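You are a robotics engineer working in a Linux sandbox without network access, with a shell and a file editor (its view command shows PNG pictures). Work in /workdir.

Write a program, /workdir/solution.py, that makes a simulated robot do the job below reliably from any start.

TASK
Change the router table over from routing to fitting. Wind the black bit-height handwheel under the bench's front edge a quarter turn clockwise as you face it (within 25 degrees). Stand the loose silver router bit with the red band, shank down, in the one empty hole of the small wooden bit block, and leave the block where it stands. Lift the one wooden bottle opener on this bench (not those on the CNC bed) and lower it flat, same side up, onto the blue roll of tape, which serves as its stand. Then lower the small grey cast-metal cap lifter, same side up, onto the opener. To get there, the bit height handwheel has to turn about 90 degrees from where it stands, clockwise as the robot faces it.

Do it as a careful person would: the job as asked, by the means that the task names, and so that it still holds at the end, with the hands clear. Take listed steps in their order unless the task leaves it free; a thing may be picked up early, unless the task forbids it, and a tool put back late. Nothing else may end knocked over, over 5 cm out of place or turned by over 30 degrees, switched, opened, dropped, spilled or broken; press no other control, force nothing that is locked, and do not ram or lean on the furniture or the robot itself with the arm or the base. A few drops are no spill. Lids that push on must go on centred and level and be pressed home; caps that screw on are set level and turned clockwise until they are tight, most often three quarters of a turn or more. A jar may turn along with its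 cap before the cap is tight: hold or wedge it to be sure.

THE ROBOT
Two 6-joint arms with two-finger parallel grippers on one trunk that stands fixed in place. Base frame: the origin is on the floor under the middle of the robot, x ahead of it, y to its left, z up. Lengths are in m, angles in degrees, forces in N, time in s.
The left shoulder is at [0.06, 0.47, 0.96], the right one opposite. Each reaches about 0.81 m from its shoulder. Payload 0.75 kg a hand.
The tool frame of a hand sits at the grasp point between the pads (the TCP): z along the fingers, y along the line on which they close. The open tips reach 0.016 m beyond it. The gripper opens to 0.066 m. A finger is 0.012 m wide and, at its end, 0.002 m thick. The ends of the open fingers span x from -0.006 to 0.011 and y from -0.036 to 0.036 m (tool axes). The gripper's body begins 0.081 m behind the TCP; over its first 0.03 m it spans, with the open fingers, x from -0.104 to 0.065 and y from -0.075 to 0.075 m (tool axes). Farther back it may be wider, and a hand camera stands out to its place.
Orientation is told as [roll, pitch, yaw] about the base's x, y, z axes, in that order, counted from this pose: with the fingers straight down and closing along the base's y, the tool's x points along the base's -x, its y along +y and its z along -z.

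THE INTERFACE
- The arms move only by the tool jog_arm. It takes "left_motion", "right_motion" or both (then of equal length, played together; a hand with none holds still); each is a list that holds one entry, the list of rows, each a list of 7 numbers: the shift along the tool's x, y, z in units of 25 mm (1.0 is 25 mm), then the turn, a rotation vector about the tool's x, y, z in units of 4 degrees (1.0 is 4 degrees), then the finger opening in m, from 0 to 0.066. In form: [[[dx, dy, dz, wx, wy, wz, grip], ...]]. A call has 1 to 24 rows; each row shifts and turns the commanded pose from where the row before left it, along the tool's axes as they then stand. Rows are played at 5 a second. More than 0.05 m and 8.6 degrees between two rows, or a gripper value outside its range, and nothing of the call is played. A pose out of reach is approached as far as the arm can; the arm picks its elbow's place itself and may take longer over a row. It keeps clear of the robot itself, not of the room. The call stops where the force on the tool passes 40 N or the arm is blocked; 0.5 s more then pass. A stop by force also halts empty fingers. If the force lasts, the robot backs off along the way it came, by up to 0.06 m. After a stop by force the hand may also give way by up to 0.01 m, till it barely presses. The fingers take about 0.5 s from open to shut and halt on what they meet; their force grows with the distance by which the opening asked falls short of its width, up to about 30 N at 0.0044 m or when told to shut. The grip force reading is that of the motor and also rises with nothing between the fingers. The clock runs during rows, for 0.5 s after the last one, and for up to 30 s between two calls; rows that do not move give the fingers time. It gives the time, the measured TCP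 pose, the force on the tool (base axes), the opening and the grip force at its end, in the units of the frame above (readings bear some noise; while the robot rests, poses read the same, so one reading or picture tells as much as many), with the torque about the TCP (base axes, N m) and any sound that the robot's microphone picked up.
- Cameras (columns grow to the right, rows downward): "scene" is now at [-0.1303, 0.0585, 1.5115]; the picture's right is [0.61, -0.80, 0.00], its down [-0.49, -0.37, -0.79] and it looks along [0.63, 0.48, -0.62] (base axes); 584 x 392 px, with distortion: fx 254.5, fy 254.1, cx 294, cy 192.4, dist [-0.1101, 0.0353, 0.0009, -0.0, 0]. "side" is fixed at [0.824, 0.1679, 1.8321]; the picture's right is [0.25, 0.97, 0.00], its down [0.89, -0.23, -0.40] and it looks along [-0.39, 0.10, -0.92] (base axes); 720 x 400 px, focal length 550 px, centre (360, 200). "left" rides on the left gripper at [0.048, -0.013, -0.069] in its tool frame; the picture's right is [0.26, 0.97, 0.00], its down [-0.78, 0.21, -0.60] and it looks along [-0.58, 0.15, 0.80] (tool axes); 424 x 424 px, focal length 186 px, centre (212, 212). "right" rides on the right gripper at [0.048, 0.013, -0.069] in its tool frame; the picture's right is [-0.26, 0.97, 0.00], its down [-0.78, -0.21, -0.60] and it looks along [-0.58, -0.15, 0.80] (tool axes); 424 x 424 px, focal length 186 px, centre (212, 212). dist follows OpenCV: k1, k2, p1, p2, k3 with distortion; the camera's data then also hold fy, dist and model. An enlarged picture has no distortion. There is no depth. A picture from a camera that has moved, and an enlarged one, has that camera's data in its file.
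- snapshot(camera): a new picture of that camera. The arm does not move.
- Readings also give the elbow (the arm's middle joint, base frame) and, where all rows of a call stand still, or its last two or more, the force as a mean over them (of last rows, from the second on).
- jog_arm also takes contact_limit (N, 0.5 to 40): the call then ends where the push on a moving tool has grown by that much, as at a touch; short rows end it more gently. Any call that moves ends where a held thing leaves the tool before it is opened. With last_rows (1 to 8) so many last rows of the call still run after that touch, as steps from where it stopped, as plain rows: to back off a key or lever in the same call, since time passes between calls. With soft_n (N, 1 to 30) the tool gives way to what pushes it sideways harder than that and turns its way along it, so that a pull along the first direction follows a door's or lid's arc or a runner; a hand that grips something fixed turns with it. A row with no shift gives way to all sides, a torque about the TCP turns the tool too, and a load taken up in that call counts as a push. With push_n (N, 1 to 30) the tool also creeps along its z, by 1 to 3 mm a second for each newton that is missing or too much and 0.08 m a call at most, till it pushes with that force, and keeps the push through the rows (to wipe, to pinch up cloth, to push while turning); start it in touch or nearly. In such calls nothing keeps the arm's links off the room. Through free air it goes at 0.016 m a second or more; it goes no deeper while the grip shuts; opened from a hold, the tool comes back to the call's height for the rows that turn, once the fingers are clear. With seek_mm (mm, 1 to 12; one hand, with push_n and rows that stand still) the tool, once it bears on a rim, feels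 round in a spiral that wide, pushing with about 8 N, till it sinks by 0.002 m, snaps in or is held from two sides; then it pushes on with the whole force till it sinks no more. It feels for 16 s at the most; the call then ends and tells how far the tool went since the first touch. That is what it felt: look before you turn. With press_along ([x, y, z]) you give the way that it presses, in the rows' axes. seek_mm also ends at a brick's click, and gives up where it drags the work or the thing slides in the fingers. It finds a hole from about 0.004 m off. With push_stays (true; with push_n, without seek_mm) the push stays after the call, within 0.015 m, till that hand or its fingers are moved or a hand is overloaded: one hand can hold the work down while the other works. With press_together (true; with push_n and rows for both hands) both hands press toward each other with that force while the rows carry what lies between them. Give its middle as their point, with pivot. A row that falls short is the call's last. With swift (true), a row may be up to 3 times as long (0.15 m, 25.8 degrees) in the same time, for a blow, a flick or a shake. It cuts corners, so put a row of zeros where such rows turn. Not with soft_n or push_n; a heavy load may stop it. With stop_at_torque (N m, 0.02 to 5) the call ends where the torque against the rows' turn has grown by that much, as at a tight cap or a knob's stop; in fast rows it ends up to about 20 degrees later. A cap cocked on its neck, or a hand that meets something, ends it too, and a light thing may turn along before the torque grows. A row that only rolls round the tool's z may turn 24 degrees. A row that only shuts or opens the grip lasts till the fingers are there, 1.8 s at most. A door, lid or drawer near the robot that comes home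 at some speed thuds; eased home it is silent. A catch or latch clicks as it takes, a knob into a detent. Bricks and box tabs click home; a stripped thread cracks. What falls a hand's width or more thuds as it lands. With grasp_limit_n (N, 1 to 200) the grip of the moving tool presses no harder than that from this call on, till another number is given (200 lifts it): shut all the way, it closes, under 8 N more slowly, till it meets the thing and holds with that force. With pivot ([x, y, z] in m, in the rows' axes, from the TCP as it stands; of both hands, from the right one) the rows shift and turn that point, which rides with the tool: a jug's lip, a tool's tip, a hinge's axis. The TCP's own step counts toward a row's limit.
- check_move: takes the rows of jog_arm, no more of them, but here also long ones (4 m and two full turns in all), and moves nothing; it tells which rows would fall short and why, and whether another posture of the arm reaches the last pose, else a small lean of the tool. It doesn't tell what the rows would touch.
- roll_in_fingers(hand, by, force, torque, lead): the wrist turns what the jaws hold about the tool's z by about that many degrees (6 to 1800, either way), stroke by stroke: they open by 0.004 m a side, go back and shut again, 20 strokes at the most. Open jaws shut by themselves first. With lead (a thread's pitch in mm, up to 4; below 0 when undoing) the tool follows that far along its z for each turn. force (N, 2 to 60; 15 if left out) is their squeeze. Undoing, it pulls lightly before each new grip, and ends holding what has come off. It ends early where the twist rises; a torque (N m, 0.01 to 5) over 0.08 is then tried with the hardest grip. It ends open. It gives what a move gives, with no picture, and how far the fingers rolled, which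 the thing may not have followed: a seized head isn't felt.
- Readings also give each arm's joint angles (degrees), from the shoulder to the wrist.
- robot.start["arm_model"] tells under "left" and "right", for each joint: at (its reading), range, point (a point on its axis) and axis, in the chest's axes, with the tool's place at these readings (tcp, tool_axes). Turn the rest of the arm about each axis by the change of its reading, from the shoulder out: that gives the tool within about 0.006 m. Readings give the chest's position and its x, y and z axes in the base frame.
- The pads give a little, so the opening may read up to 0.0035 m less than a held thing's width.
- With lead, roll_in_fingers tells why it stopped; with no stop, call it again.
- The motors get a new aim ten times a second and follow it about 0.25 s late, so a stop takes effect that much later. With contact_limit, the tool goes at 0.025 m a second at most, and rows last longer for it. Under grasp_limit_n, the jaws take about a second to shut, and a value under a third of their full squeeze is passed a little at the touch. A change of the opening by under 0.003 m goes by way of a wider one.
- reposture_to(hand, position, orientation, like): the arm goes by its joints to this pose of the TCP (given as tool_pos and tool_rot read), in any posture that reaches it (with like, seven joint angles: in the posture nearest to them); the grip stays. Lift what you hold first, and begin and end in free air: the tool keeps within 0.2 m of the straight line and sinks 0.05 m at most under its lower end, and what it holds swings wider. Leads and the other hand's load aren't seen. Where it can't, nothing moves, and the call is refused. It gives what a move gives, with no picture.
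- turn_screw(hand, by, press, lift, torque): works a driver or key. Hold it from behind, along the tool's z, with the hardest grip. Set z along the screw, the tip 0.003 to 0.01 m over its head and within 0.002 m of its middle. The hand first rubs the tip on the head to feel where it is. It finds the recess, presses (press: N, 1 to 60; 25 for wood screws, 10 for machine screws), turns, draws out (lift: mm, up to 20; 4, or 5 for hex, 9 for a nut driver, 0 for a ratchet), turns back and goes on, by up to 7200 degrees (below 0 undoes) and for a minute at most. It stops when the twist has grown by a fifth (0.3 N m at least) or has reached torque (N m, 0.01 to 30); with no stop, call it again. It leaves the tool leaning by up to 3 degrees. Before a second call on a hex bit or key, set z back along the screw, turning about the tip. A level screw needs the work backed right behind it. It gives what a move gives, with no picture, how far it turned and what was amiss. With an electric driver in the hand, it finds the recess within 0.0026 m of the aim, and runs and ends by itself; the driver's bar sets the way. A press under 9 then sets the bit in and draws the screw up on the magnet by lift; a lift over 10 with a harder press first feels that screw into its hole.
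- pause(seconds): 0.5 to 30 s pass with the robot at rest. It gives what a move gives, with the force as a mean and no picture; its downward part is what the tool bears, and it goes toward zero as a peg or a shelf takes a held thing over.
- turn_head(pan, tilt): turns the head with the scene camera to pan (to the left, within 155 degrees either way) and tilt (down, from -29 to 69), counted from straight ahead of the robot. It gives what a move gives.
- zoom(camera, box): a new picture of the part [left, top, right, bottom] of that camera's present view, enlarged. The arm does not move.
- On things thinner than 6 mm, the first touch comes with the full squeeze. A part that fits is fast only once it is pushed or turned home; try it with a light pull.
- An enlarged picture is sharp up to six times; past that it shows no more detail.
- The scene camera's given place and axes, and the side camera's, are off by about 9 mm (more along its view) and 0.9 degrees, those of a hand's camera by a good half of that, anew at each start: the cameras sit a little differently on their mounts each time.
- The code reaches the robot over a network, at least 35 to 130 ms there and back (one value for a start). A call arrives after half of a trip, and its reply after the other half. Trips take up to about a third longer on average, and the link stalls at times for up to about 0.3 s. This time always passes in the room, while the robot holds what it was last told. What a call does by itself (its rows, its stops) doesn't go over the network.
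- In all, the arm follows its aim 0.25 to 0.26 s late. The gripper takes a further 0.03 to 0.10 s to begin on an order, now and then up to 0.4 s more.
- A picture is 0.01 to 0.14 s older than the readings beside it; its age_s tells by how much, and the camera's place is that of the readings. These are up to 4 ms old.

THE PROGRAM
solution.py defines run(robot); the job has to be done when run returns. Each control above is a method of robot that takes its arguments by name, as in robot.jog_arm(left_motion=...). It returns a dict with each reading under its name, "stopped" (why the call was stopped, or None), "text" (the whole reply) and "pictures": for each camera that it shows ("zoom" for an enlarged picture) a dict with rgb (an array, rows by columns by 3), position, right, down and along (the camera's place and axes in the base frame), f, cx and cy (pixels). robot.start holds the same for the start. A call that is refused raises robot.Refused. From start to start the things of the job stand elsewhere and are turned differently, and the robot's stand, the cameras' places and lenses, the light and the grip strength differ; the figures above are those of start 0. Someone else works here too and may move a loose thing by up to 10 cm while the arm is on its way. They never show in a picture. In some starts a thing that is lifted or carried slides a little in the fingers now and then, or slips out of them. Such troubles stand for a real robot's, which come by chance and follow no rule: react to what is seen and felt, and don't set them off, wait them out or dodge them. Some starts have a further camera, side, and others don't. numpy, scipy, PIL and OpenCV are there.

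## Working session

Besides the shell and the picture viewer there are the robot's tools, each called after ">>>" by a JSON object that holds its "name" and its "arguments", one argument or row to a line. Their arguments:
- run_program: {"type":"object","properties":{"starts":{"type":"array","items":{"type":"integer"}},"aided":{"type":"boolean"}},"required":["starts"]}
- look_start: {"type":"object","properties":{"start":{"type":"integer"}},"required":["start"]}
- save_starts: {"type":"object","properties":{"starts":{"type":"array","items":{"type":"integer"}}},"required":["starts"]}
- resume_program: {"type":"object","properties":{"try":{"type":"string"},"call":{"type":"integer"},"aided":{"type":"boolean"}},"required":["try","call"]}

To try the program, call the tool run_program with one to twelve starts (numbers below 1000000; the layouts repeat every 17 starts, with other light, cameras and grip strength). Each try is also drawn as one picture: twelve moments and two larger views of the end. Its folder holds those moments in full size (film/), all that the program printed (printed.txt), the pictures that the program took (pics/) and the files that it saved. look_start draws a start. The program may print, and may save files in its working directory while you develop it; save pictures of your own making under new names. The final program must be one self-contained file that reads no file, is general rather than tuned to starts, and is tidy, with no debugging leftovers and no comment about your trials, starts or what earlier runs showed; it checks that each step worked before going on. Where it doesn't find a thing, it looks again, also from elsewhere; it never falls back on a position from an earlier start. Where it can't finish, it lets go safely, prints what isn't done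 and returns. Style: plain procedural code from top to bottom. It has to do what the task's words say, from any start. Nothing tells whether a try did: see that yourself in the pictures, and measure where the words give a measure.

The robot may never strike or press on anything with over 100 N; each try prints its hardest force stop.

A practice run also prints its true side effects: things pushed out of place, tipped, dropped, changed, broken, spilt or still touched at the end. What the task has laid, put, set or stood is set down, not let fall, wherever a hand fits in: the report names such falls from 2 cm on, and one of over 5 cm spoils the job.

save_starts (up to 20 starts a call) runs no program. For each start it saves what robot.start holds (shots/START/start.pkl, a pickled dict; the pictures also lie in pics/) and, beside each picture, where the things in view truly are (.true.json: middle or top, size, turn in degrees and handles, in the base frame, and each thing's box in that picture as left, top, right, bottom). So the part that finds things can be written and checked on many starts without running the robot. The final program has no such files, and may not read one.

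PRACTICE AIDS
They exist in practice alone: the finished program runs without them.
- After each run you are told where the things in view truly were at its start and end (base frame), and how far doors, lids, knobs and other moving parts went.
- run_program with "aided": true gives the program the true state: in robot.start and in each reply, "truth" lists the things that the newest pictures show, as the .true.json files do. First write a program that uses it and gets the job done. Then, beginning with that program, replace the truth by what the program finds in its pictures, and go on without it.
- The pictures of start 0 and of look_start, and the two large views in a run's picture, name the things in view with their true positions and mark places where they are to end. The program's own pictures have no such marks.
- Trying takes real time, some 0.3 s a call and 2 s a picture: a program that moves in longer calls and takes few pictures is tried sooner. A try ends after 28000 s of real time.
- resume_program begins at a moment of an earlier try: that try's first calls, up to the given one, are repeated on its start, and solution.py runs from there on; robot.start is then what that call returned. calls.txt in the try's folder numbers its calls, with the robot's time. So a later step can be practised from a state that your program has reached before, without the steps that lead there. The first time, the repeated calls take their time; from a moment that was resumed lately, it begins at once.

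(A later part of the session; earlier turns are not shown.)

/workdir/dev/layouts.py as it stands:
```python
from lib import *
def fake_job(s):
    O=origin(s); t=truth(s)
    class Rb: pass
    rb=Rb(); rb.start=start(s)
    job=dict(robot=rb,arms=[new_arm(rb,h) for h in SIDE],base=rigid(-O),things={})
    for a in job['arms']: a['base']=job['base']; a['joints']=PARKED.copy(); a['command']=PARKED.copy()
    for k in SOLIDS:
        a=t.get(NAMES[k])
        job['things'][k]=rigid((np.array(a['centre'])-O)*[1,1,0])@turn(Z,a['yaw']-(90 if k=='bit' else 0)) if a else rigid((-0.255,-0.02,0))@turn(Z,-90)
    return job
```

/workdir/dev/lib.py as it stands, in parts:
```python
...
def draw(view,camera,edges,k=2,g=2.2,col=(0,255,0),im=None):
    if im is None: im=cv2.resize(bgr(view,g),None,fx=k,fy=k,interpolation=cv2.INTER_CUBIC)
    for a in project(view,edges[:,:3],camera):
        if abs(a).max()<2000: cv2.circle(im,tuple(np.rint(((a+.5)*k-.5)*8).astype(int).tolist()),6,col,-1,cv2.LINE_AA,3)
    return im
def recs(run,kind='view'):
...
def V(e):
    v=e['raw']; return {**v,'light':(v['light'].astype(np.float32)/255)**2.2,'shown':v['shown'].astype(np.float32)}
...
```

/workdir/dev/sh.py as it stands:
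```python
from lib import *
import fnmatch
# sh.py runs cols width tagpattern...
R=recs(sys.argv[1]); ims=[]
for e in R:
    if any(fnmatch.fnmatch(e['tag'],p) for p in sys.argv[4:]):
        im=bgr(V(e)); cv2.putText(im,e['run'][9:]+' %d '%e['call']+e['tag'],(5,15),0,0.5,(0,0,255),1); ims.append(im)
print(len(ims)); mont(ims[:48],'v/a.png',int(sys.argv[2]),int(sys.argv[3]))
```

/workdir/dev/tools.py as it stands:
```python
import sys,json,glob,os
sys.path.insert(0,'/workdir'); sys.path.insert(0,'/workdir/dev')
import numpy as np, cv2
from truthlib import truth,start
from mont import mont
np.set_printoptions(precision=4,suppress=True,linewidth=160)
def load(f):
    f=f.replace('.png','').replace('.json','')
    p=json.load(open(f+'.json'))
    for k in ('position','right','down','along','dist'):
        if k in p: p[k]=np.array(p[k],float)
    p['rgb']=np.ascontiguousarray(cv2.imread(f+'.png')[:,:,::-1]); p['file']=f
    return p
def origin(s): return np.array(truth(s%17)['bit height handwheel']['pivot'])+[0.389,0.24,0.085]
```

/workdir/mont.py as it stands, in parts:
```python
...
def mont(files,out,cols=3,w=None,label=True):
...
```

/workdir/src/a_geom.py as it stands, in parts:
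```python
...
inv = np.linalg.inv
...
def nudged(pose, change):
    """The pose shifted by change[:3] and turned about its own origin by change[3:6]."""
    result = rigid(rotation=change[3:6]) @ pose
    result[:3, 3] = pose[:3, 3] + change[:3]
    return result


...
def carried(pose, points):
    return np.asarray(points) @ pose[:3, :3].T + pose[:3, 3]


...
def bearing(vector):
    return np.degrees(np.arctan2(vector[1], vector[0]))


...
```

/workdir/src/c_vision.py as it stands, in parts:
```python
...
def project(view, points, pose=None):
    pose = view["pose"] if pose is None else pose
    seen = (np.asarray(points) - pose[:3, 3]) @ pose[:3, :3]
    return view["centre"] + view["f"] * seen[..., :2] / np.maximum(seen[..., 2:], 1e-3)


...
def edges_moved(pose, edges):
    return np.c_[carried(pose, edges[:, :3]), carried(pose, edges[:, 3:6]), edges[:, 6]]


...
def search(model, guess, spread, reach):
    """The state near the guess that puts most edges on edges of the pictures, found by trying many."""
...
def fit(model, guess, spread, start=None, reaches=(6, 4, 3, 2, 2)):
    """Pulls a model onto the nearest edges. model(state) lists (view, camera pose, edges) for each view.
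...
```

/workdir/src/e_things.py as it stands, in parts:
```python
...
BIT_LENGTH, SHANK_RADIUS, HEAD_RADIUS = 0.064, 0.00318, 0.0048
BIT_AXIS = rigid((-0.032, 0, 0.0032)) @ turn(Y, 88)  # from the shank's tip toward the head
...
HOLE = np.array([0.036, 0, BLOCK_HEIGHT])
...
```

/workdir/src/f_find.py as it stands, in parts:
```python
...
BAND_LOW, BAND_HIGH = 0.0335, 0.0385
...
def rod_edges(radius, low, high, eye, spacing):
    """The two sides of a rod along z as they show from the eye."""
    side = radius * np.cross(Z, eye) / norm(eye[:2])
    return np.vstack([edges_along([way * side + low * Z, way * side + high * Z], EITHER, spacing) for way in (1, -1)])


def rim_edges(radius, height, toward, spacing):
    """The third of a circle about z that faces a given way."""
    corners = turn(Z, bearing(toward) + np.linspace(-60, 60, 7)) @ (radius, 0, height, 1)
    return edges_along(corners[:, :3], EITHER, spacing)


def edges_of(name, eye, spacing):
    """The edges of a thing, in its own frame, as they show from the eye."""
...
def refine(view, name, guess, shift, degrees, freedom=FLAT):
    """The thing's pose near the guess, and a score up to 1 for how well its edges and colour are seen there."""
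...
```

>>> {"name": "run_program", "arguments": {
  "starts": [3,12,6],
  "aided": true
}}

```text
start 3: the program ran to its end; ended at 272 s after 166 calls; force stops 0; side effects: none; picture: runs/019_start3/film.png
truly, at the start (base frame, m): bit height handwheel middle [0.325, -0.31, 0.749], turned to -0.0 degrees (shut 0.0, open 360.0); straight bit middle [0.422, -0.007, 0.834], turned 90.0 degrees; fourth bit hole top [0.47, -0.126, 0.838], turned 0.0 degrees; rounded bottle opener middle [0.4, 0.26, 0.839], turned -90.0 degrees; masking tape middle [0.56, 0.295, 0.842], turned 101.0 degrees; cast cap lifter middle [0.472, 0.062, 0.841], turned -110.0 degrees; v-groove bit middle [0.47, -0.078, 0.869], turned 0.0 degrees; ball-nose bit middle [0.47, -0.102, 0.871], turned 0.0 degrees; end mill middle [0.47, -0.054, 0.871], turned 0.0 degrees; bit block middle [0.47, -0.09, 0.845], turned -90.0 degrees; round-over bit middle [0.725, -0.07, 0.826], turned to 0.0 degrees (shut 0.0, open 360.0)
truly, at the end (base frame, m): bit height handwheel middle [0.325, -0.31, 0.749], turned to -0.0 degrees (shut 0.0, open 360.0); straight bit middle [0.422, -0.007, 0.834], turned 90.0 degrees; fourth bit hole top [0.47, -0.126, 0.838], turned 0.0 degrees; rounded bottle opener middle [0.397, 0.267, 0.839], turned -91.0 degrees; masking tape middle [0.56, 0.295, 0.842], turned 101.0 degrees; cast cap lifter middle [0.472, 0.062, 0.841], turned -110.0 degrees; end mill middle [0.47, -0.054, 0.871], turned 0.0 degrees; v-groove bit middle [0.47, -0.078, 0.869], turned 0.0 degrees; sanding block middle [0.62, 0.75, 0.844], turned -10.0 degrees
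truly, parts that move: bit height handwheel turns from 0 (shut) to 360 (open) degrees: -0 at the start, -0 to -0 on the way, -0 at the end; round-over bit turns from 0 (shut) to 360 (open) degrees: 0 at the start, 0 to 0 on the way, 0 at the end; outfeed featherboard knob turns from 0 (shut) to 180 (open) degrees: 0 at the start, 0 to 0 on the way, 0 at the end; outfeed featherboard slides from 0 (shut) to 22 (open) mm: 0 at the start, 0 to 0 on the way, 0 at the end; guide bearing turns from 0 (shut) to 360 (open) degrees: 0 at the start, 0 to 0 on the way, 0 at the end
-35 -0.084 yaw 0 tip [-80.8  -0.1   6. ] w 0.0511 0.0511 tilt 6 6 F 32.2 slid [ 0.6 -2.6]
-35 -0.089 yaw 0 tip [-85.9  -1.1   6. ] w 0.0504 0.0504 tilt 1 0 F 33.5 slid [ 1.1 -5.6]
-35 -0.094 yaw 0 tip [-89.2   0.6   5.5] w 0.0504 0.0504 tilt 1 0 F 32.0 slid [-2.8 -1.9]
-35 -0.099 yaw 0 tip [-91.8   1.4   6.2] w 0.05 0.05 tilt 1 1 F 32.7 slid [-5.3 -1.7]
-35 -0.104 yaw 0 tip [-99.7   1.8   5.3] w 0.0651 0.0651 tilt 10 11 F 31.0 slid [-3.8 -1. ]
0 -0.084 yaw 0 tip [-84.4   0.7   0.4] w 0.0511 0.0511 tilt 12 13 F 32.8 slid [-1.7 -0.1]
0 -0.089 yaw 0 tip [-88.5   0.6   1.3] w 0.0504 0.05 tilt 12 13 F 32.0 slid [-1.5  0.3]
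0 -0.094 yaw 0 tip [-94.7   0.5   0.9] w 0.0493 0.0493 tilt 11 11 F 33.1 slid [-0.1  0.3]
0 -0.099 yaw 0 tip [-99.6  -1.    0.6] w 0.049 0.049 tilt 2 2 F 33.2 slid [-1.3 -1.9]
0 -0.104 yaw 0 tip [-103.9   -0.9    1.1] w 0.049 0.049 tilt 3 3 F 33.1 slid [-6.3 -1.7]

start 12: the program ran to its end; ended at 269 s after 158 calls; force stops 0; side effects: none; picture: runs/019_start12/film.png
truly, at the start (base frame, m): bit height handwheel middle [0.425, -0.31, 0.749], turned to -0.0 degrees (shut 0.0, open 360.0); straight bit middle [0.522, -0.007, 0.834], turned 90.0 degrees; fourth bit hole top [0.57, -0.126, 0.838], turned 0.0 degrees; rounded bottle opener middle [0.5, 0.26, 0.839], turned -90.0 degrees; masking tape middle [0.641, 0.195, 0.842], turned -90.0 degrees; cast cap lifter middle [0.613, 0.052, 0.841], turned -3.0 degrees; v-groove bit middle [0.57, -0.078, 0.869], turned 0.0 degrees; ball-nose bit middle [0.57, -0.102, 0.871], turned 0.0 degrees; end mill middle [0.57, -0.054, 0.871], turned 0.0 degrees; bit block middle [0.57, -0.09, 0.845], turned -90.0 degrees
truly, at the end (base frame, m): bit height handwheel middle [0.425, -0.31, 0.749], turned to -0.0 degrees (shut 0.0, open 360.0); straight bit middle [0.522, -0.007, 0.834], turned 90.0 degrees; fourth bit hole top [0.57, -0.126, 0.838], turned 0.0 degrees; rounded bottle opener middle [0.502, 0.262, 0.839], turned -89.0 degrees; masking tape middle [0.641, 0.195, 0.842], turned -90.0 degrees; cast cap lifter middle [0.613, 0.052, 0.841], turned -3.0 degrees
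truly, parts that move: bit height handwheel turns from 0 (shut) to 360 (open) degrees: -0 at the start, -0 to -0 on the way, -0 at the end; outfeed featherboard knob turns from 0 (shut) to 180 (open) degrees: 0 at the start, 0 to 0 on the way, 0 at the end; outfeed featherboard slides from 0 (shut) to 22 (open) mm: 0 at the start, 0 to 0 on the way, 0 at the end; round-over bit turns from 0 (shut) to 360 (open) degrees: 0 at the start, 0 to 0 on the way, 0 at the end; guide bearing turns from 0 (shut) to 360 (open) degrees: 0 at the start, 0 to 0 on the way, 0 at the end
-25 -0.084 yaw 0 tip [-81.9   0.4   3.4] w 0.0512 0.051 tilt 13 14 F 27.2 slid [-0.8  1.3]
-25 -0.089 yaw 0 tip [-86.2  -0.6   3.1] w 0.0504 0.0504 tilt 9 9 F 27.8 slid [-0.7 -0.3]
-25 -0.094 yaw 0 tip [-90.9  -1.1   2.7] w 0.0498 0.0498 tilt 1 1 F 28.4 slid [-0.6 -0.8]
-25 -0.099 yaw 0 tip [-95.2  -0.8   3. ] w 0.0498 0.0498 tilt 0 0 F 27.6 slid [-4.6 -0.1]
-25 -0.104 yaw 0 tip [-100.2    0.9    3.5] w 0.0498 0.0498 tilt 0 1 F 28.0 slid [-8.5  0.5]
20 -0.084 yaw 180 tip [-85.4   0.8   2.7] w 0.0512 0.0512 tilt 13 13 F 27.3 slid [-1.1  0.5]
20 -0.089 yaw 180 tip [-89.6   0.    2.1] w 0.0508 0.0508 tilt 13 13 F 27.0 slid [-1.9  0.2]
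20 -0.094 yaw 180 tip [-95.6  -0.7   1.7] w 0.0498 0.0496 tilt 12 13 F 28.5 slid [-1.6  0.2]
20 -0.099 yaw 180 tip [-99.6   0.3   2.2] w 0.0492 0.0492 tilt 12 13 F 27.9 slid [-2.5  0.9]
20 -0.104 yaw 180 tip [-104.7   -0.9    1.5] w 0.0492 0.0492 tilt 11 12 F 27.8 slid [-6.1 -0.2]

start 6: the program ran to its end; ended at 258 s after 155 calls; force stops 0; side effects: none; picture: runs/019_start6/film.png
truly, at the start (base frame, m): bit height handwheel middle [0.325, -0.21, 0.749], turned to -0.0 degrees (shut 0.0, open 360.0); straight bit middle [0.422, 0.093, 0.834], turned 90.0 degrees; fourth bit hole top [0.47, -0.026, 0.838], turned 0.0 degrees; rounded bottle opener middle [0.4, 0.36, 0.839], turned -90.0 degrees; masking tape middle [0.541, 0.295, 0.842], turned -90.0 degrees; cast cap lifter middle [0.541, 0.154, 0.841], turned 29.0 degrees; v-groove bit middle [0.47, 0.022, 0.869], turned 0.0 degrees; ball-nose bit middle [0.47, -0.002, 0.871], turned 0.0 degrees; end mill middle [0.47, 0.046, 0.871], turned 0.0 degrees; bit block middle [0.47, 0.01, 0.845], turned -90.0 degrees
truly, at the end (base frame, m): bit height handwheel middle [0.325, -0.21, 0.749], turned to -0.0 degrees (shut 0.0, open 360.0); straight bit middle [0.422, 0.093, 0.834], turned 90.0 degrees; fourth bit hole top [0.47, -0.026, 0.838], turned 0.0 degrees; rounded bottle opener middle [0.402, 0.369, 0.839], turned -90.0 degrees; masking tape middle [0.541, 0.295, 0.842], turned -90.0 degrees; cast cap lifter middle [0.541, 0.154, 0.841], turned 29.0 degrees; v-groove bit middle [0.47, 0.022, 0.869], turned 0.0 degrees; sanding block middle [0.62, 0.85, 0.844], turned -10.0 degrees
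truly, parts that move: bit height handwheel turns from 0 (shut) to 360 (open) degrees: -0 at the start, -0 to -0 on the way, -0 at the end; outfeed featherboard knob turns from 0 (shut) to 180 (open) degrees: 0 at the start, 0 to 0 on the way, 0 at the end; outfeed featherboard slides from 0 (shut) to 22 (open) mm: 0 at the start, 0 to 0 on the way, 0 at the end; round-over bit turns from 0 (shut) to 360 (open) degrees: 0 at the start, 0 to 0 on the way, 0 at the end; router fence slides from 0 (shut) to 113 (open) mm: 0 at the start, 0 to 0 on the way, 0 at the end
-15 -0.084 yaw 0 tip [-82.8   0.6   2.3] w 0.0507 0.0506 tilt 13 14 F 28.8 slid [-0.3 -0.6]
-15 -0.089 yaw 0 tip [-87.4   1.4   2.7] w 0.0501 0.0499 tilt 12 12 F 28.6 slid [-0.6  0.7]
-15 -0.094 yaw 0 tip [-92.8   1.2   2.6] w 0.0502 0.0498 tilt 6 7 F 27.4 slid [-0.9  0. ]
-15 -0.099 yaw 0 tip [-96.    0.1   1.6] w 0.0496 0.0498 tilt 4 4 F 28.3 slid [-5.3 -1. ]
-15 -0.104 yaw 0 tip [-101.6    1.3    3. ] w 0.0618 0.0494 tilt 6 7 F 28.6 slid [-9.1  0.4]
35 -0.084 yaw 180 tip [-86.7   0.5   4.4] w 0.051 0.0509 tilt 13 13 F 29.1 slid [-0.4 -0.3]
35 -0.089 yaw 180 tip [-92.1   0.2   4.3] w 0.0499 0.0499 tilt 12 13 F 28.2 slid [-0.7 -0.3]
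35 -0.094 yaw 180 tip [-97.2  -0.4   3.4] w 0.0494 0.0494 tilt 12 13 F 29.4 slid [-1.9 -0.9]
35 -0.099 yaw 180 tip [-103.    -0.2    4.7] w 0.0493 0.0491 tilt 11 13 F 28.9 slid [-6.3 -0.3]
35 -0.104 yaw 180 tip [-106.6    1.5    3.3] w 0.0493 0.0493 tilt 12 12 F 29.1 slid [-10.1   0.7]
```

```bash
cd /workdir && sed -n '/^ 128/,$p' runs/017_start3/log.txt | cut -c1-220; grep -n "" runs/017_start3/calls.txt | sed -n '130,140p' | cut -c1-200; grep -B3 -A3 "STOP" runs/018_start3/log.txt | head -12 | cut -c1-200; python3 - <<'E'
import sys; sys.path.insert(0,'dev')
from layouts import *
for s in range(17):
    j=fake_job(s); print(s,origin(s)[:2],{k:(*v[:2,3].round(3).tolist(),round(bearing(v[:2,0]))) for k,v in j['things'].items() if k in('tape','lifter')})
E
```

```text
 128  176.8 PEEK released opener ('opener', array([-0.167,  0.386,  0.034]), -90.0, 0, None) believed [-0.1657  0.3866  0.025 ] 0.0661
 129  176.8   refine lifter 0.92 0.87 [-0.0804 -0.0284  0.    ] [0.     0.     0.0245]
 129  176.8 things {'tape': (-0.1657, 0.3646, 0.0, 0), 'opener': (-0.1657, 0.3866, 0.025, -90), 'block': (-0.2554, -0.02, 0.0, -90), 'lifter': (-0.2535, 0.1319, 0.0, -110)} missing []
 129  176.8 transfer lifter 0.7583 ('left', (0, -20, 0), array([-0.1657,  0.3756,  0.044 ]), -100, 'ease', np.float64(1.0), 'room', np.float64(2.41), np.float64(1.36))
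 132  187.5 TEXT jog_arm ['stopped in row 4 (left hand): the force on the tool passed its limit at 40 N (the readings are from after the stop); the commanded pose is now the measured one']
 132  187.5 STOP [ 37.6379  49.1616  35.1899  18.7191  91.5909 -68.8517] 0.0375 stopped in row 4 (left hand): the force on the tool passed its limit at 40 N (the readings are from after the stop); the commanded pose is n
 133  187.5   look left 329 0.9375 [-0.4654 -0.0911 -0.0879] [0.0109 0.0683 0.0724]
 134  187.5   refine lifter 0.67 0.95 [ 0.4277 -0.8971  0.    ] [ 0.      0.     -0.4798]
 135  189.0 TEXT jog_arm ['stopped in row 3 (left hand): the force on the tool passed its limit at 40 N (the readings are from after the stop); the commanded pose is now the measured one']
 135  189.0 STOP [ 37.5981  48.1236  35.9982  18.7937  90.6497 -69.2117] 0.0625 stopped in row 3 (left hand): the force on the tool passed its limit at 40 N (the readings are from after the stop); the commanded pose is n
130:130 183.0 s jog_arm
131:131 186.3 s jog_arm
132:132 187.5 s jog_arm
133:133 187.5 s snapshot
134:134 187.8 s zoom
135:135 189.0 s jog_arm
136:136 194.5 s jog_arm
137:137 197.2 s jog_arm
138:138 198.0 s reposture_to
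139:139 198.1 s zoom
  28   32.8   look left 120 0.7328 [-3.4005  3.0306  0.2207] [-1.1666 -1.057  -1.486 ]
  30   36.9   look left 206 0.9439 [0.3598 0.0261 0.2705] [-0.1821 -0.1839 -0.0164]
  31   38.4 TEXT jog_arm ['stopped in row 4 (left hand): the force on the tool passed its limit at 40 N (the readings are from after the stop); the commanded pose is now the measured one']
  31   38.4 STOP [ 46.6749  46.3266  35.8433  -0.0702  97.9021 -44.0347] 0.241 stopped in row 4 (left hand): the force on the tool passed its limit at 40 N (the readings are from after the stop); the 
  35   48.0   move left [-0.325   0.3725  0.0529] miss [-0.217  -0.0409  2.6445] [0. 0. 0.]
  36   48.0   look left 496 0.8184 [ 0.2057  0.6966 -0.02  ] [ 0.0702 -0.038  -0.1775]
  37   50.3 TEXT jog_arm ['stopped in row 8 (left hand): the force on the tool passed its limit at 48 N (the readings are from after the stop); the commanded pose is now the measured one']
  37   50.3 STOP [ 25.8513  14.8614 109.5695  -0.037   56.3747 -62.4256] 0.0105 stopped in row 8 (left hand): the force on the tool passed its limit at 48 N (the readings are from after the stop); the
  39   55.2   move left [-0.3241  0.3728  0.0859] miss [ 2.5249 -1.2586  7.2183] [0. 0. 0.]
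  43   62.4   move left [-0.3241  0.3728  0.0369] miss [ 3.8766 -1.6839  9.8931] [0. 0. 0.]
  45   66.1   move left [-0.3204  0.3711  0.0817] miss [ 2.527  -2.1199  6.7027] [0. 0. 0.]
--
0 [0.875 0.28 ] {'tape': (-0.184, 0.265, -90), 'lifter': (-0.292, 0.126, 103)}
1 [0.875 0.08 ] {'tape': (-0.184, 0.265, -90), 'lifter': (-0.206, 0.095, -30)}
2 [ 0.825 -0.07 ] {'tape': (-0.184, 0.26, 3), 'lifter': (-0.308, 0.152, 169)}
3 [ 0.725 -0.07 ] {'tape': (-0.165, 0.365, 101), 'lifter': (-0.253, 0.132, -110)}
4 [0.825 0.03 ] {'tape': (-0.164, 0.241, -92), 'lifter': (-0.197, 0.127, 175)}
5 [ 0.725 -0.07 ] {'tape': (-0.167, 0.29, 171), 'lifter': (-0.349, 0.129, 176)}
6 [0.725 0.03 ] {'tape': (-0.184, 0.265, -90), 'lifter': (-0.184, 0.124, 29)}
7 [0.725 0.03 ] {'tape': (-0.166, 0.312, 9), 'lifter': (-0.185, 0.143, -57)}
8 [0.825 0.03 ] {'tape': (-0.184, 0.265, -90), 'lifter': (-0.286, 0.13, -98)}
9 [ 0.925 -0.57 ] {'tape': (-0.305, 0.267, 6), 'lifter': (-0.191, 0.137, 103)}
10 [ 0.825 -0.07 ] {'tape': (-0.176, 0.358, 53), 'lifter': (-0.211, 0.16, -174)}
11 [0.925 0.23 ] {'tape': (-0.188, 0.334, 10), 'lifter': (-0.28, 0.135, -160)}
12 [ 0.825 -0.07 ] {'tape': (-0.184, 0.265, -90), 'lifter': (-0.212, 0.122, -3)}
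13 [ 0.725 -0.27 ] {'tape': (-0.184, 0.265, -90), 'lifter': (-0.209, 0.124, -171)}
14 [ 0.775 -0.02 ] {'tape': (-0.184, 0.265, -90), 'lifter': (-0.189, 0.116, 69)}
15 [0.825 0.03 ] {'tape': (-0.166, 0.295, -83), 'lifter': (-0.273, 0.131, 94)}
16 [ 0.675 -0.02 ] {'tape': (-0.184, 0.265, -90), 'lifter': (-0.3, 0.134, 179)}
```

```bash
cd /workdir && cat > dev/t.py <<'E'
from lib import *
R=recs('017*')
ims=[]
def bit_edges(eye,sp,lo=BAND_LOW,hi=BAND_HIGH):
    return np.vstack([rod_edges(SHANK_RADIUS,0.001,hi,eye,sp)]+[rim_edges(SHANK_RADIUS,h,eye,sp/3) for h in (0,lo,hi)])
for run in sorted({e['run'] for e in R}):
  for h in ('0.030','0.019','0.011'):
    g={e['tag'].split()[0]:e for e in R if e['run']==run and e['tag'].endswith('over '+h)}
    hw,hz,s=V(g['hw']),V(g['h']),V(g['s']); e=g['h']
    B=e['things']['block']; A=e['tool']@e['load']@BIT_AXIS
    def bm(c):
        out=[]
        for v in (hw,hz):
            eye=carried(inv(B),v['pose'][:3,3]); out.append((v,v['pose'],edges_moved(nudged(B,c),edges_of('block',eye,0.002 if v is hw else 0.001))))
        return out
    sp=np.diag([.003]*3+[.02]*3)
    c,q,_=fit(bm,np.zeros(6),sp,search(bm,np.zeros(6),sp,40))
    Bh=nudged(B,c); q2,Bs=refine(s,'block',B,0.002,1)
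    hz['pose']=B@inv(Bh)@hz['pose']; s['pose']=B@inv(Bs)@s['pose']; A=B@inv(Bh)@A
    res=[]
    for views,free in (([hz],0),([hz,s],1)):
        def m(c): return [(v,v['pose'],edges_moved(nudged(A,c),bit_edges(carried(inv(A),v['pose'][:3,3]),0.001,BAND_LOW+c[6],BAND_HIGH+c[7])[[*range(0,0)]+list(range(-18,0))] )) for v in views]+[(v,v['pose'],edges_moved(nudged(A,c),rod_edges(SHANK_RADIUS+c[8],0.001,BAND_HIGH,carried(inv(A),v['pose'][:3,3]),0.001))) for v in views]
        def m(c): return [(v,v['pose'],edges_moved(nudged(A,c),np.vstack([rod_edges(SHANK_RADIUS+c[8],0.001,BAND_HIGH,carried(inv(A),v['pose'][:3,3]),0.001)]+[rim_edges(SHANK_RADIUS,z,carried(inv(A),v['pose'][:3,3]),0.0004) for z in (0,BAND_LOW+c[6],BAND_HIGH+c[7])]))) for v in views]
        sp=np.diag([.002]*3+[.04,.04,1e-4]+[0.001*free+1e-7]*2+[0.0002*free+1e-7])
        d,q3,_=fit(m,np.zeros(9),sp,search(m,np.zeros(9),sp,40)); T=nudged(A,d)
        print(run,h,'block %.2f %.2f'%(q,q2),(c[:3]*1e3).round(1),np.degrees(c[3:]).round(1),'bit %.2f'%q3,(d[:3]*1e3).round(1),np.degrees(d[3:5]).round(1),(d[6:]*1e3).round(2),'tip-hole',((T[:3,3]-carried(B,HOLE))*1e3).round(1),'axis',np.degrees(T[:2,2]).round(1))
    if h=='0.011':
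      for v,cam,ed in m(d):
        im=draw(v,cam,ed,k=2); im=draw(v,cam,edges_moved(B,edges_of('block',carried(inv(B),cam[:3,3]),0.001)),im=im,col=(0,0,255))
        if v is s:
            p=(project(v,carried(T,0.02*Z))*2).astype(int); im=im[p[1]-130:p[1]+130,p[0]-130:p[0]+130]
        ims.append(im)
mont(ims[::2]+ims[1::2],'v/a.png',3,640)
E
python3 dev/t.py
```

```text
017_start12 0.030 block 0.67 0.97 [ 0.5  1.6 -1.3] [-0.1 -0.5 -0. ] bit 0.98 [-0.9 -1.5  1.5] [0.2 0. ] [ 0. -0.  0.] tip-hole [-4.1 -5.5 13.8] axis [0.9 0.3]
017_start12 0.030 block 0.67 0.97 [ 0.5  1.6 -1.3] [-0.1 -0.5 -0. ] bit 0.92 [ 0.3  0.5 -0.3] [-1.2  0.9] [0.54 0.66 0.09] tip-hole [-2.8 -3.5 11.9] axis [1.8 1.7]
017_start12 0.019 block 0.84 0.92 [0.1 0.5 0.1] [-0.   0.1  0.1] bit 0.95 [-0.8 -1.3  1.5] [ 0.3 -0.1] [ 0. -0.  0.] tip-hole [-2.6 -3.3  3.2] axis [-0.   0.2]
017_start12 0.019 block 0.84 0.92 [0.1 0.5 0.1] [-0.   0.1  0.1] bit 0.94 [-0.6 -1.   1.1] [-1.4  0.9] [-0.25 -0.24  0.03] tip-hole [-2.3 -2.9  2.8] axis [1.  1.8]
017_start12 0.011 block 0.81 0.89 [0.2 0.8 0.3] [-0.   0.1 -0. ] bit 0.96 [-0.8 -1.3  1.5] [ 0.3 -0.2] [ 0. -0.  0.] tip-hole [-1.9 -2.5  1.2] axis [-0.6 -0.2]
017_start12 0.011 block 0.81 0.89 [0.2 0.8 0.3] [-0.   0.1 -0. ] bit 0.89 [-0.6 -1.   1.1] [-1.3  0.9] [-0.22 -0.21  0.04] tip-hole [-1.6 -2.1  0.7] axis [0.4 1.4]
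017_start3 0.030 block 0.96 0.95 [ 0.3  0.3 -0.1] [ 0.1  0.  -0.1] bit 0.94 [-0.3 -1.2  0.2] [-0.3 -0.6] [-0.  0. -0.] tip-hole [ 0.3 -2.8 12.7] axis [-0.9  1.1]
017_start3 0.030 block 0.96 0.95 [ 0.3  0.3 -0.1] [ 0.1  0.  -0.1] bit 0.94 [-0.2 -0.9 -0. ] [-1.4 -0.7] [-0.11 -0.08 -0.  ] tip-hole [ 0.4 -2.5 12.5] axis [-1.   2.2]
017_start3 0.019 block 0.95 0.94 [ 0.4  0.4 -0.1] [ 0. -0. -0.] bit 0.95 [-0.3 -1.2  0.4] [ 0.4 -0.5] [-0. -0.  0.] tip-hole [ 0.8 -1.6  5.4] axis [-1.4 -0.1]
017_start3 0.019 block 0.95 0.94 [ 0.4  0.4 -0.1] [ 0. -0. -0.] bit 0.96 [-0.3 -0.8  0.1] [-1.5 -0.6] [-0.27 -0.24  0.02] tip-hole [ 0.8 -1.3  5.1] axis [-1.5  1.8]
017_start3 0.011 block 0.91 0.92 [ 0.4  0.5 -0.1] [ 0.   0.1 -0. ] bit 0.91 [-0.6 -1.5  0.6] [ 0.8 -0.2] [ 0. -0.  0.] tip-hole [ 0.9 -2.7  1.1] axis [-1.1 -0.7]
017_start3 0.011 block 0.91 0.92 [ 0.4  0.5 -0.1] [ 0.   0.1 -0. ] bit 0.91 [-0.6 -1.   0.1] [-1.6 -0.3] [-0.28 -0.24  0.03] tip-hole [ 0.9 -2.1  0.7] axis [-1.1  1.7]
017_start6 0.030 block 0.67 0.95 [ 0.2 -0.1  0.9] [ 0.6  0.5 -0.3] bit 0.95 [-0.6 -1.1 -0.3] [0.5 0.5] [ 0. -0.  0.] tip-hole [-2.  -3.9 11.2] axis [-0.1  0.7]
017_start6 0.030 block 0.67 0.95 [ 0.2 -0.1  0.9] [ 0.6  0.5 -0.3] bit 0.77 [-0.5 -1.7 -0. ] [-0.4  0.3] [-0.33 -0.35 -0.02] tip-hole [-1.9 -4.5 11.5] axis [-0.3  1.6]
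017_start6 0.019 block 0.81 0.92 [-0.2  0.6 -0.1] [-0.1  0.1 -0.3] bit 0.98 [-0.6 -1.2 -0.1] [1.3 0.8] [ 0. -0.  0.] tip-hole [-0.1 -3.5  2.7] axis [ 0.7 -0.8]
017_start6 0.019 block 0.81 0.92 [-0.2  0.6 -0.1] [-0.1  0.1 -0.3] bit 0.96 [-0.7 -0.9 -0.4] [-1.   0.2] [-0.32 -0.29  0.03] tip-hole [-0.2 -3.2  2.4] axis [0.1 1.5]
017_start6 0.011 block 0.82 0.91 [-0.   0.5 -0.2] [-0.1  0.1 -0.3] bit 0.95 [-0.8 -1.5 -0.2] [0.9 0.9] [ 0. -0.  0.] tip-hole [ 0.2 -2.7  0.9] axis [ 0.6 -1.1]
017_start6 0.011 block 0.82 0.91 [-0.   0.5 -0.2] [-0.1  0.1 -0.3] bit 0.95 [-0.8 -1.2 -0.5] [-1.4  0.3] [-0.32 -0.3   0.03] tip-hole [ 0.1 -2.4  0.6] axis [-0.1  1.2]
```

View /workdir/v/a.png

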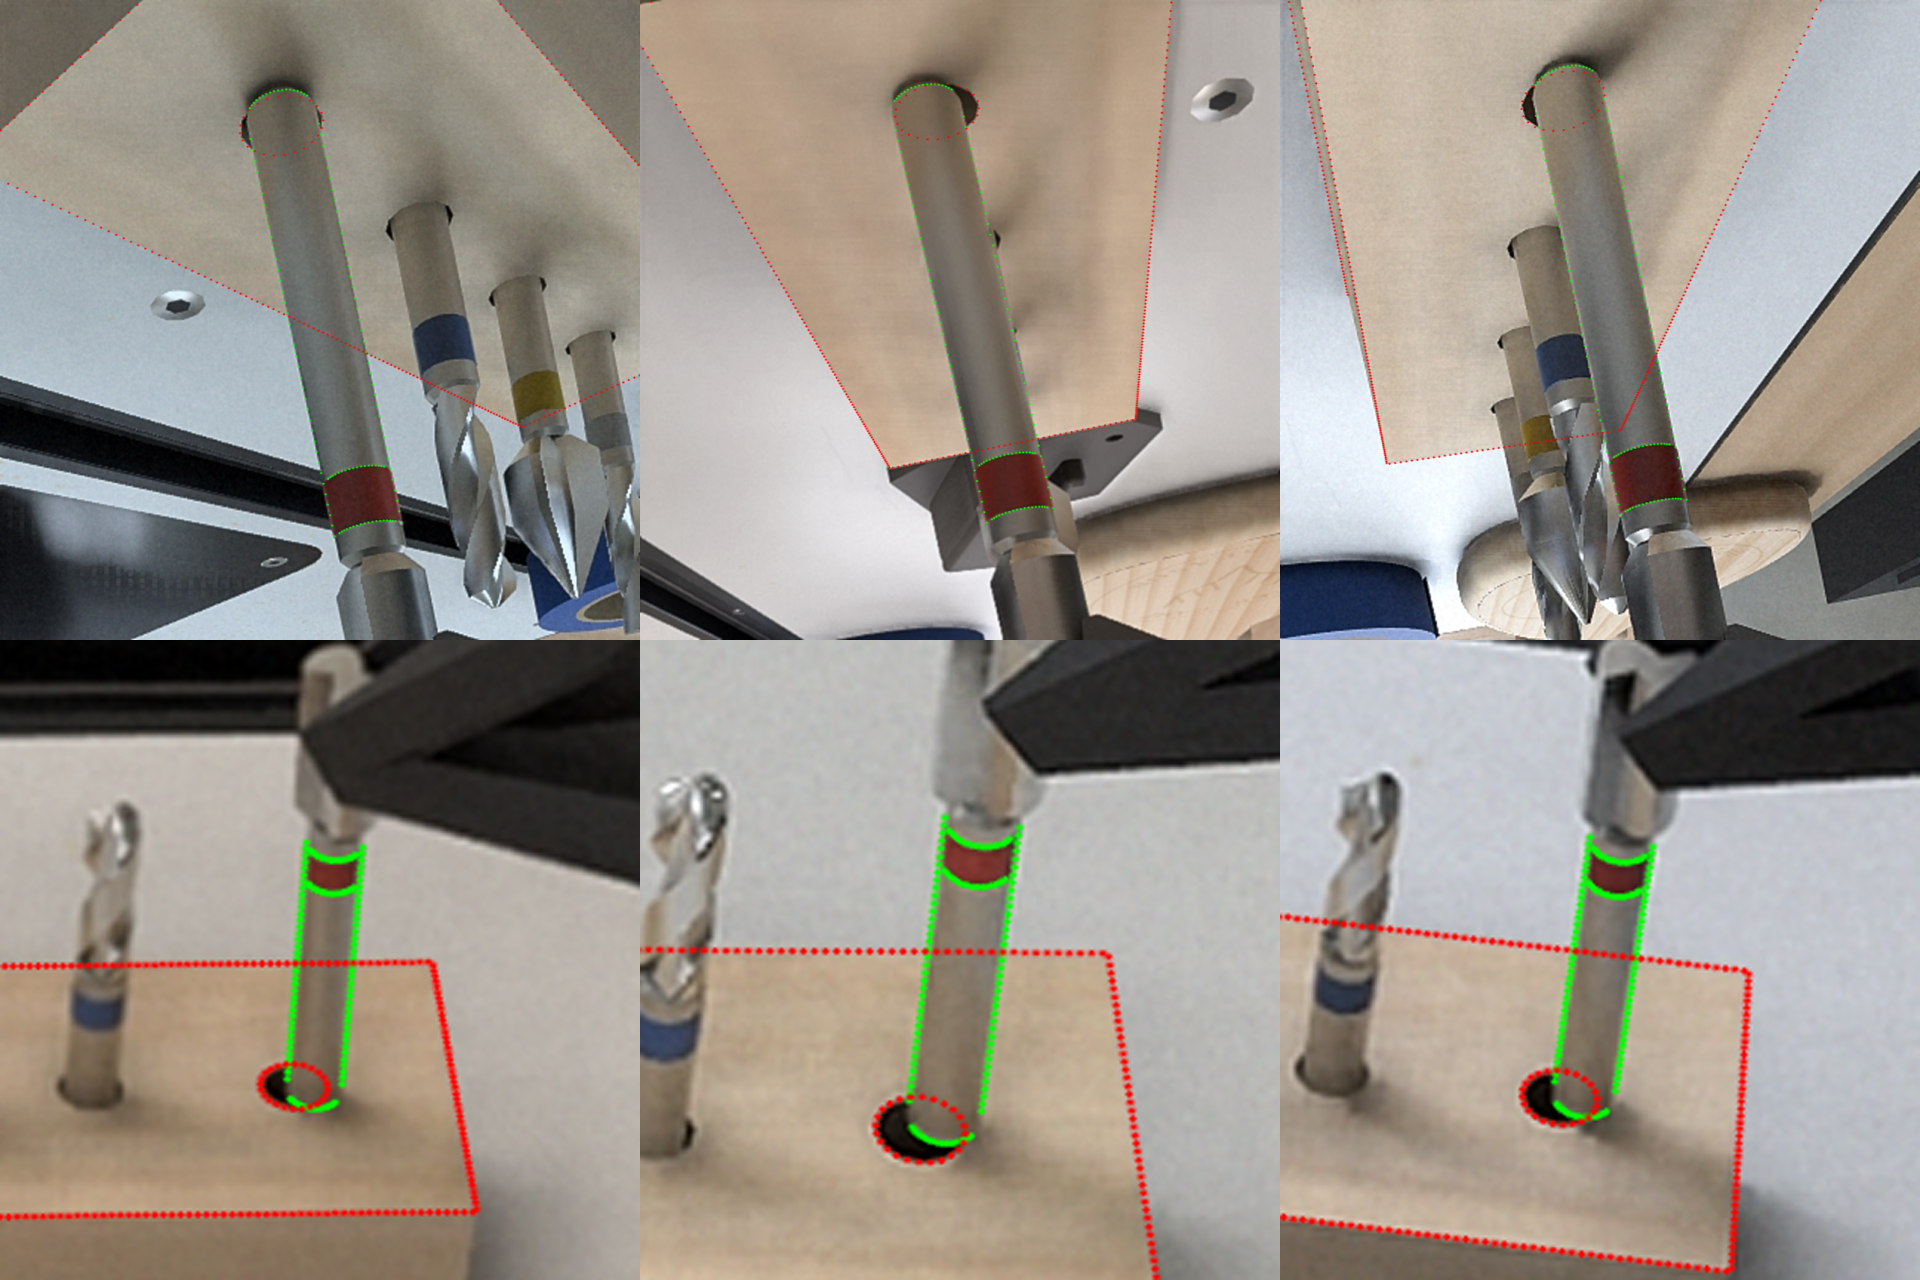

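```bash
cd /workdir && cat > dev/t2.py <<'E'
from lib import *
F=[f for r in ('017*','019*') for f in recs(r,'follow')]
E=np.array([f[5]-f[2] for f in F]); D=np.array([f[2]-f[1] for f in F])
print(len(F)); print('median',np.median(E,0)); print('mad-sigma',1.48*np.median(abs(E-np.median(E,0)),0))
sm=abs(D).max(1)<0.6
print('small',sm.sum(),np.median(E[sm],0),1.48*np.median(abs(E[sm]-np.median(E[sm],0)),0))
for f in recs('017_start3','follow')+recs('017_start12','follow'):
    if f[7]=='bit' and abs(f[2]-f[1]).max()<3: print(f[2].round(0),'want',(f[2]-f[1]).round(2),'err',(f[5]-f[2]).round(2),f[8][:3].round(2))
E
python3 dev/t2.py
```

```text
388
median [-0.0037  0.0332  0.0502 -0.0111 -0.106  -0.0296]
mad-sigma [0.0995 0.2471 0.2438 0.2692 0.2587 0.3053]
small 69 [-0.0059 -0.0377  0.0429 -0.0075 -0.108  -0.0038] [0.0965 0.1487 0.1897 0.3004 0.1937 0.2508]
[ 63.  41.  76. -53.  48.  90.] want [ 0.   -1.96 -0.55  1.8   1.5  -2.7 ] err [-0.02 -0.    0.06  0.01 -0.36  0.22] [0. 0. 0.]
[ 41.  31.  98. -54.  60. 119.] want [-0.18  0.14  0.39 -0.43  0.11  0.37] err [-0.06 -0.04  0.13  0.13 -0.36  0.05] [0. 0. 0.]
[ 41.  32.  99. -55.  59. 120.] want [ 0.06  1.12  0.05 -0.71 -0.38  1.12] err [-0.08 -0.41  0.13  0.05 -0.49 -0.18] [0. 0. 0.]
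[12. 43. 67. 25. 88. 51.] want [ 0.   -1.63 -1.01 -0.04  2.37  1.15] err [ 0.03 -0.46  0.75 -0.2  -0.48 -0.21] [ 0.   -0.08  0.16]
[  21.   31.   87.   62.   66. -108.] want [ 0.01  0.03 -0.11  0.37 -0.08  0.04] err [-0.01  0.15 -0.14 -0.59  0.03  0.34] [ 0.   -0.06  0.11]
[  21.   31.   87.   62.   66. -108.] want [ 0.01 -0.15  0.14  0.59 -0.03 -0.34] err [-0.   -0.05  0.13 -0.35 -0.3   0.07] [ 0.01 -0.14  0.18]
[  21.   32.   87.   63.   65. -109.] want [-0.08  0.88  0.72  1.31 -0.43 -1.68] err [-0.03 -0.21  0.45 -0.42 -0.3  -0.15] [ 0.01 -0.14  0.18]
[  21.   32.   87.   63.   65. -109.] want [ 0.03  0.21 -0.45  0.42  0.3   0.15] err [ 0.06  0.16 -0.24 -0.38 -0.3   0.08] [ 0.03 -0.03 -0.05]
[  21.   32.   87.   63.   65. -109.] want [-0.06 -0.16  0.24  0.38  0.3  -0.08] err [ 0.08 -0.28  0.04 -0.29 -0.3  -0.45] [-0.01 -0.11  0.08]
[  21.   32.   88.   63.   65. -110.] want [-0.12  0.94  0.53  0.92 -0.23 -0.73] err [-0.13 -0.57 -0.06 -0.2  -0.1   0.01] [-0.01 -0.11  0.08]
[  21.   33.   88.   64.   64. -112.] want [ 0.04  1.6   0.64  1.02 -0.61 -1.61] err [ 0.09 -1.37 -0.1   0.83  0.14  0.08] [-0.01 -0.11  0.08]
[ 56.  56.  48. -46.  55.  67.] want [ 0.   -1.62 -0.75  1.18  1.67 -2.06] err [-0.01  0.09  0.08  0.54  0.05 -0.4 ] [-0.05  0.04  0.27]
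[ 29.  54.  54. -44.  88. 108.] want [-0.09  0.31 -0.55 -0.53 -0.16  0.38] err [-0.1  -0.09  0.05  0.36 -0.08 -0.28] [-0.05  0.04  0.27]
[ 29.  55.  54. -44.  88. 108.] want [ 0.1   0.88  0.2  -0.37 -0.69  0.97] err [-0.01 -0.21 -0.1   0.12  0.32 -0.2 ] [-0.05  0.04  0.27]
[ 1. 48. 58. 29. 82. 69.] want [ 0.   -1.53 -1.06 -0.18  2.22  1.35] err [ 0.01  0.32  0.31 -0.26 -0.36  0.11] [-0.05  0.04  0.27]
[ 24.  30.  87.  68.  35. -92.] want [ 0.01  0.14 -0.14  0.6   0.05 -0.42] err [ 0.02 -0.03  0.15 -1.17 -0.18  0.98] [-0.04  0.11  0.2 ]
[ 24.  30.  87.  68.  35. -92.] want [-0.02  0.03 -0.15  1.17  0.18 -0.98] err [ 0.01  0.    0.12 -0.99 -0.17  0.84] [-0.05  0.12  0.13]
[ 24.  31.  88.  70.  34. -95.] want [ 0.01  1.11  0.01  2.65 -0.51 -2.81] err [-0.04  0.06 -0.25 -0.71 -0.06  0.42] [-0.05  0.12  0.13]
[ 24.  31.  88.  70.  34. -95.] want [ 0.04 -0.06  0.25  0.71  0.06 -0.42] err [-0.05  0.05 -0.01 -0.59  0.14  0.12] [-0.03  0.09  0.25]
[ 24.  31.  88.  70.  34. -95.] want [ 0.05 -0.05  0.01  0.59 -0.14 -0.12] err [-0.03 -0.04  0.13 -0.9  -0.18  0.75] [-0.01  0.07  0.26]
[ 24.  32.  88.  72.  34. -97.] want [-0.04  0.82  0.18  2.27 -0.28 -2.4 ] err [-0.01 -0.52 -0.03 -0.66 -0.03  0.44] [-0.01  0.07  0.26]
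[ 24.  33.  89.  74.  33. -99.] want [-0.06  1.73  0.16  2.46 -0.32 -2.76] err [-0.03 -1.2  -0.25  0.08  0.19  0.78] [-0.01  0.07  0.26]
```

```bash
cd /workdir && python3 dev/sh.py '01[56]*' 6 320 's_wheel' 'h_wheel'
```

```text
20
```

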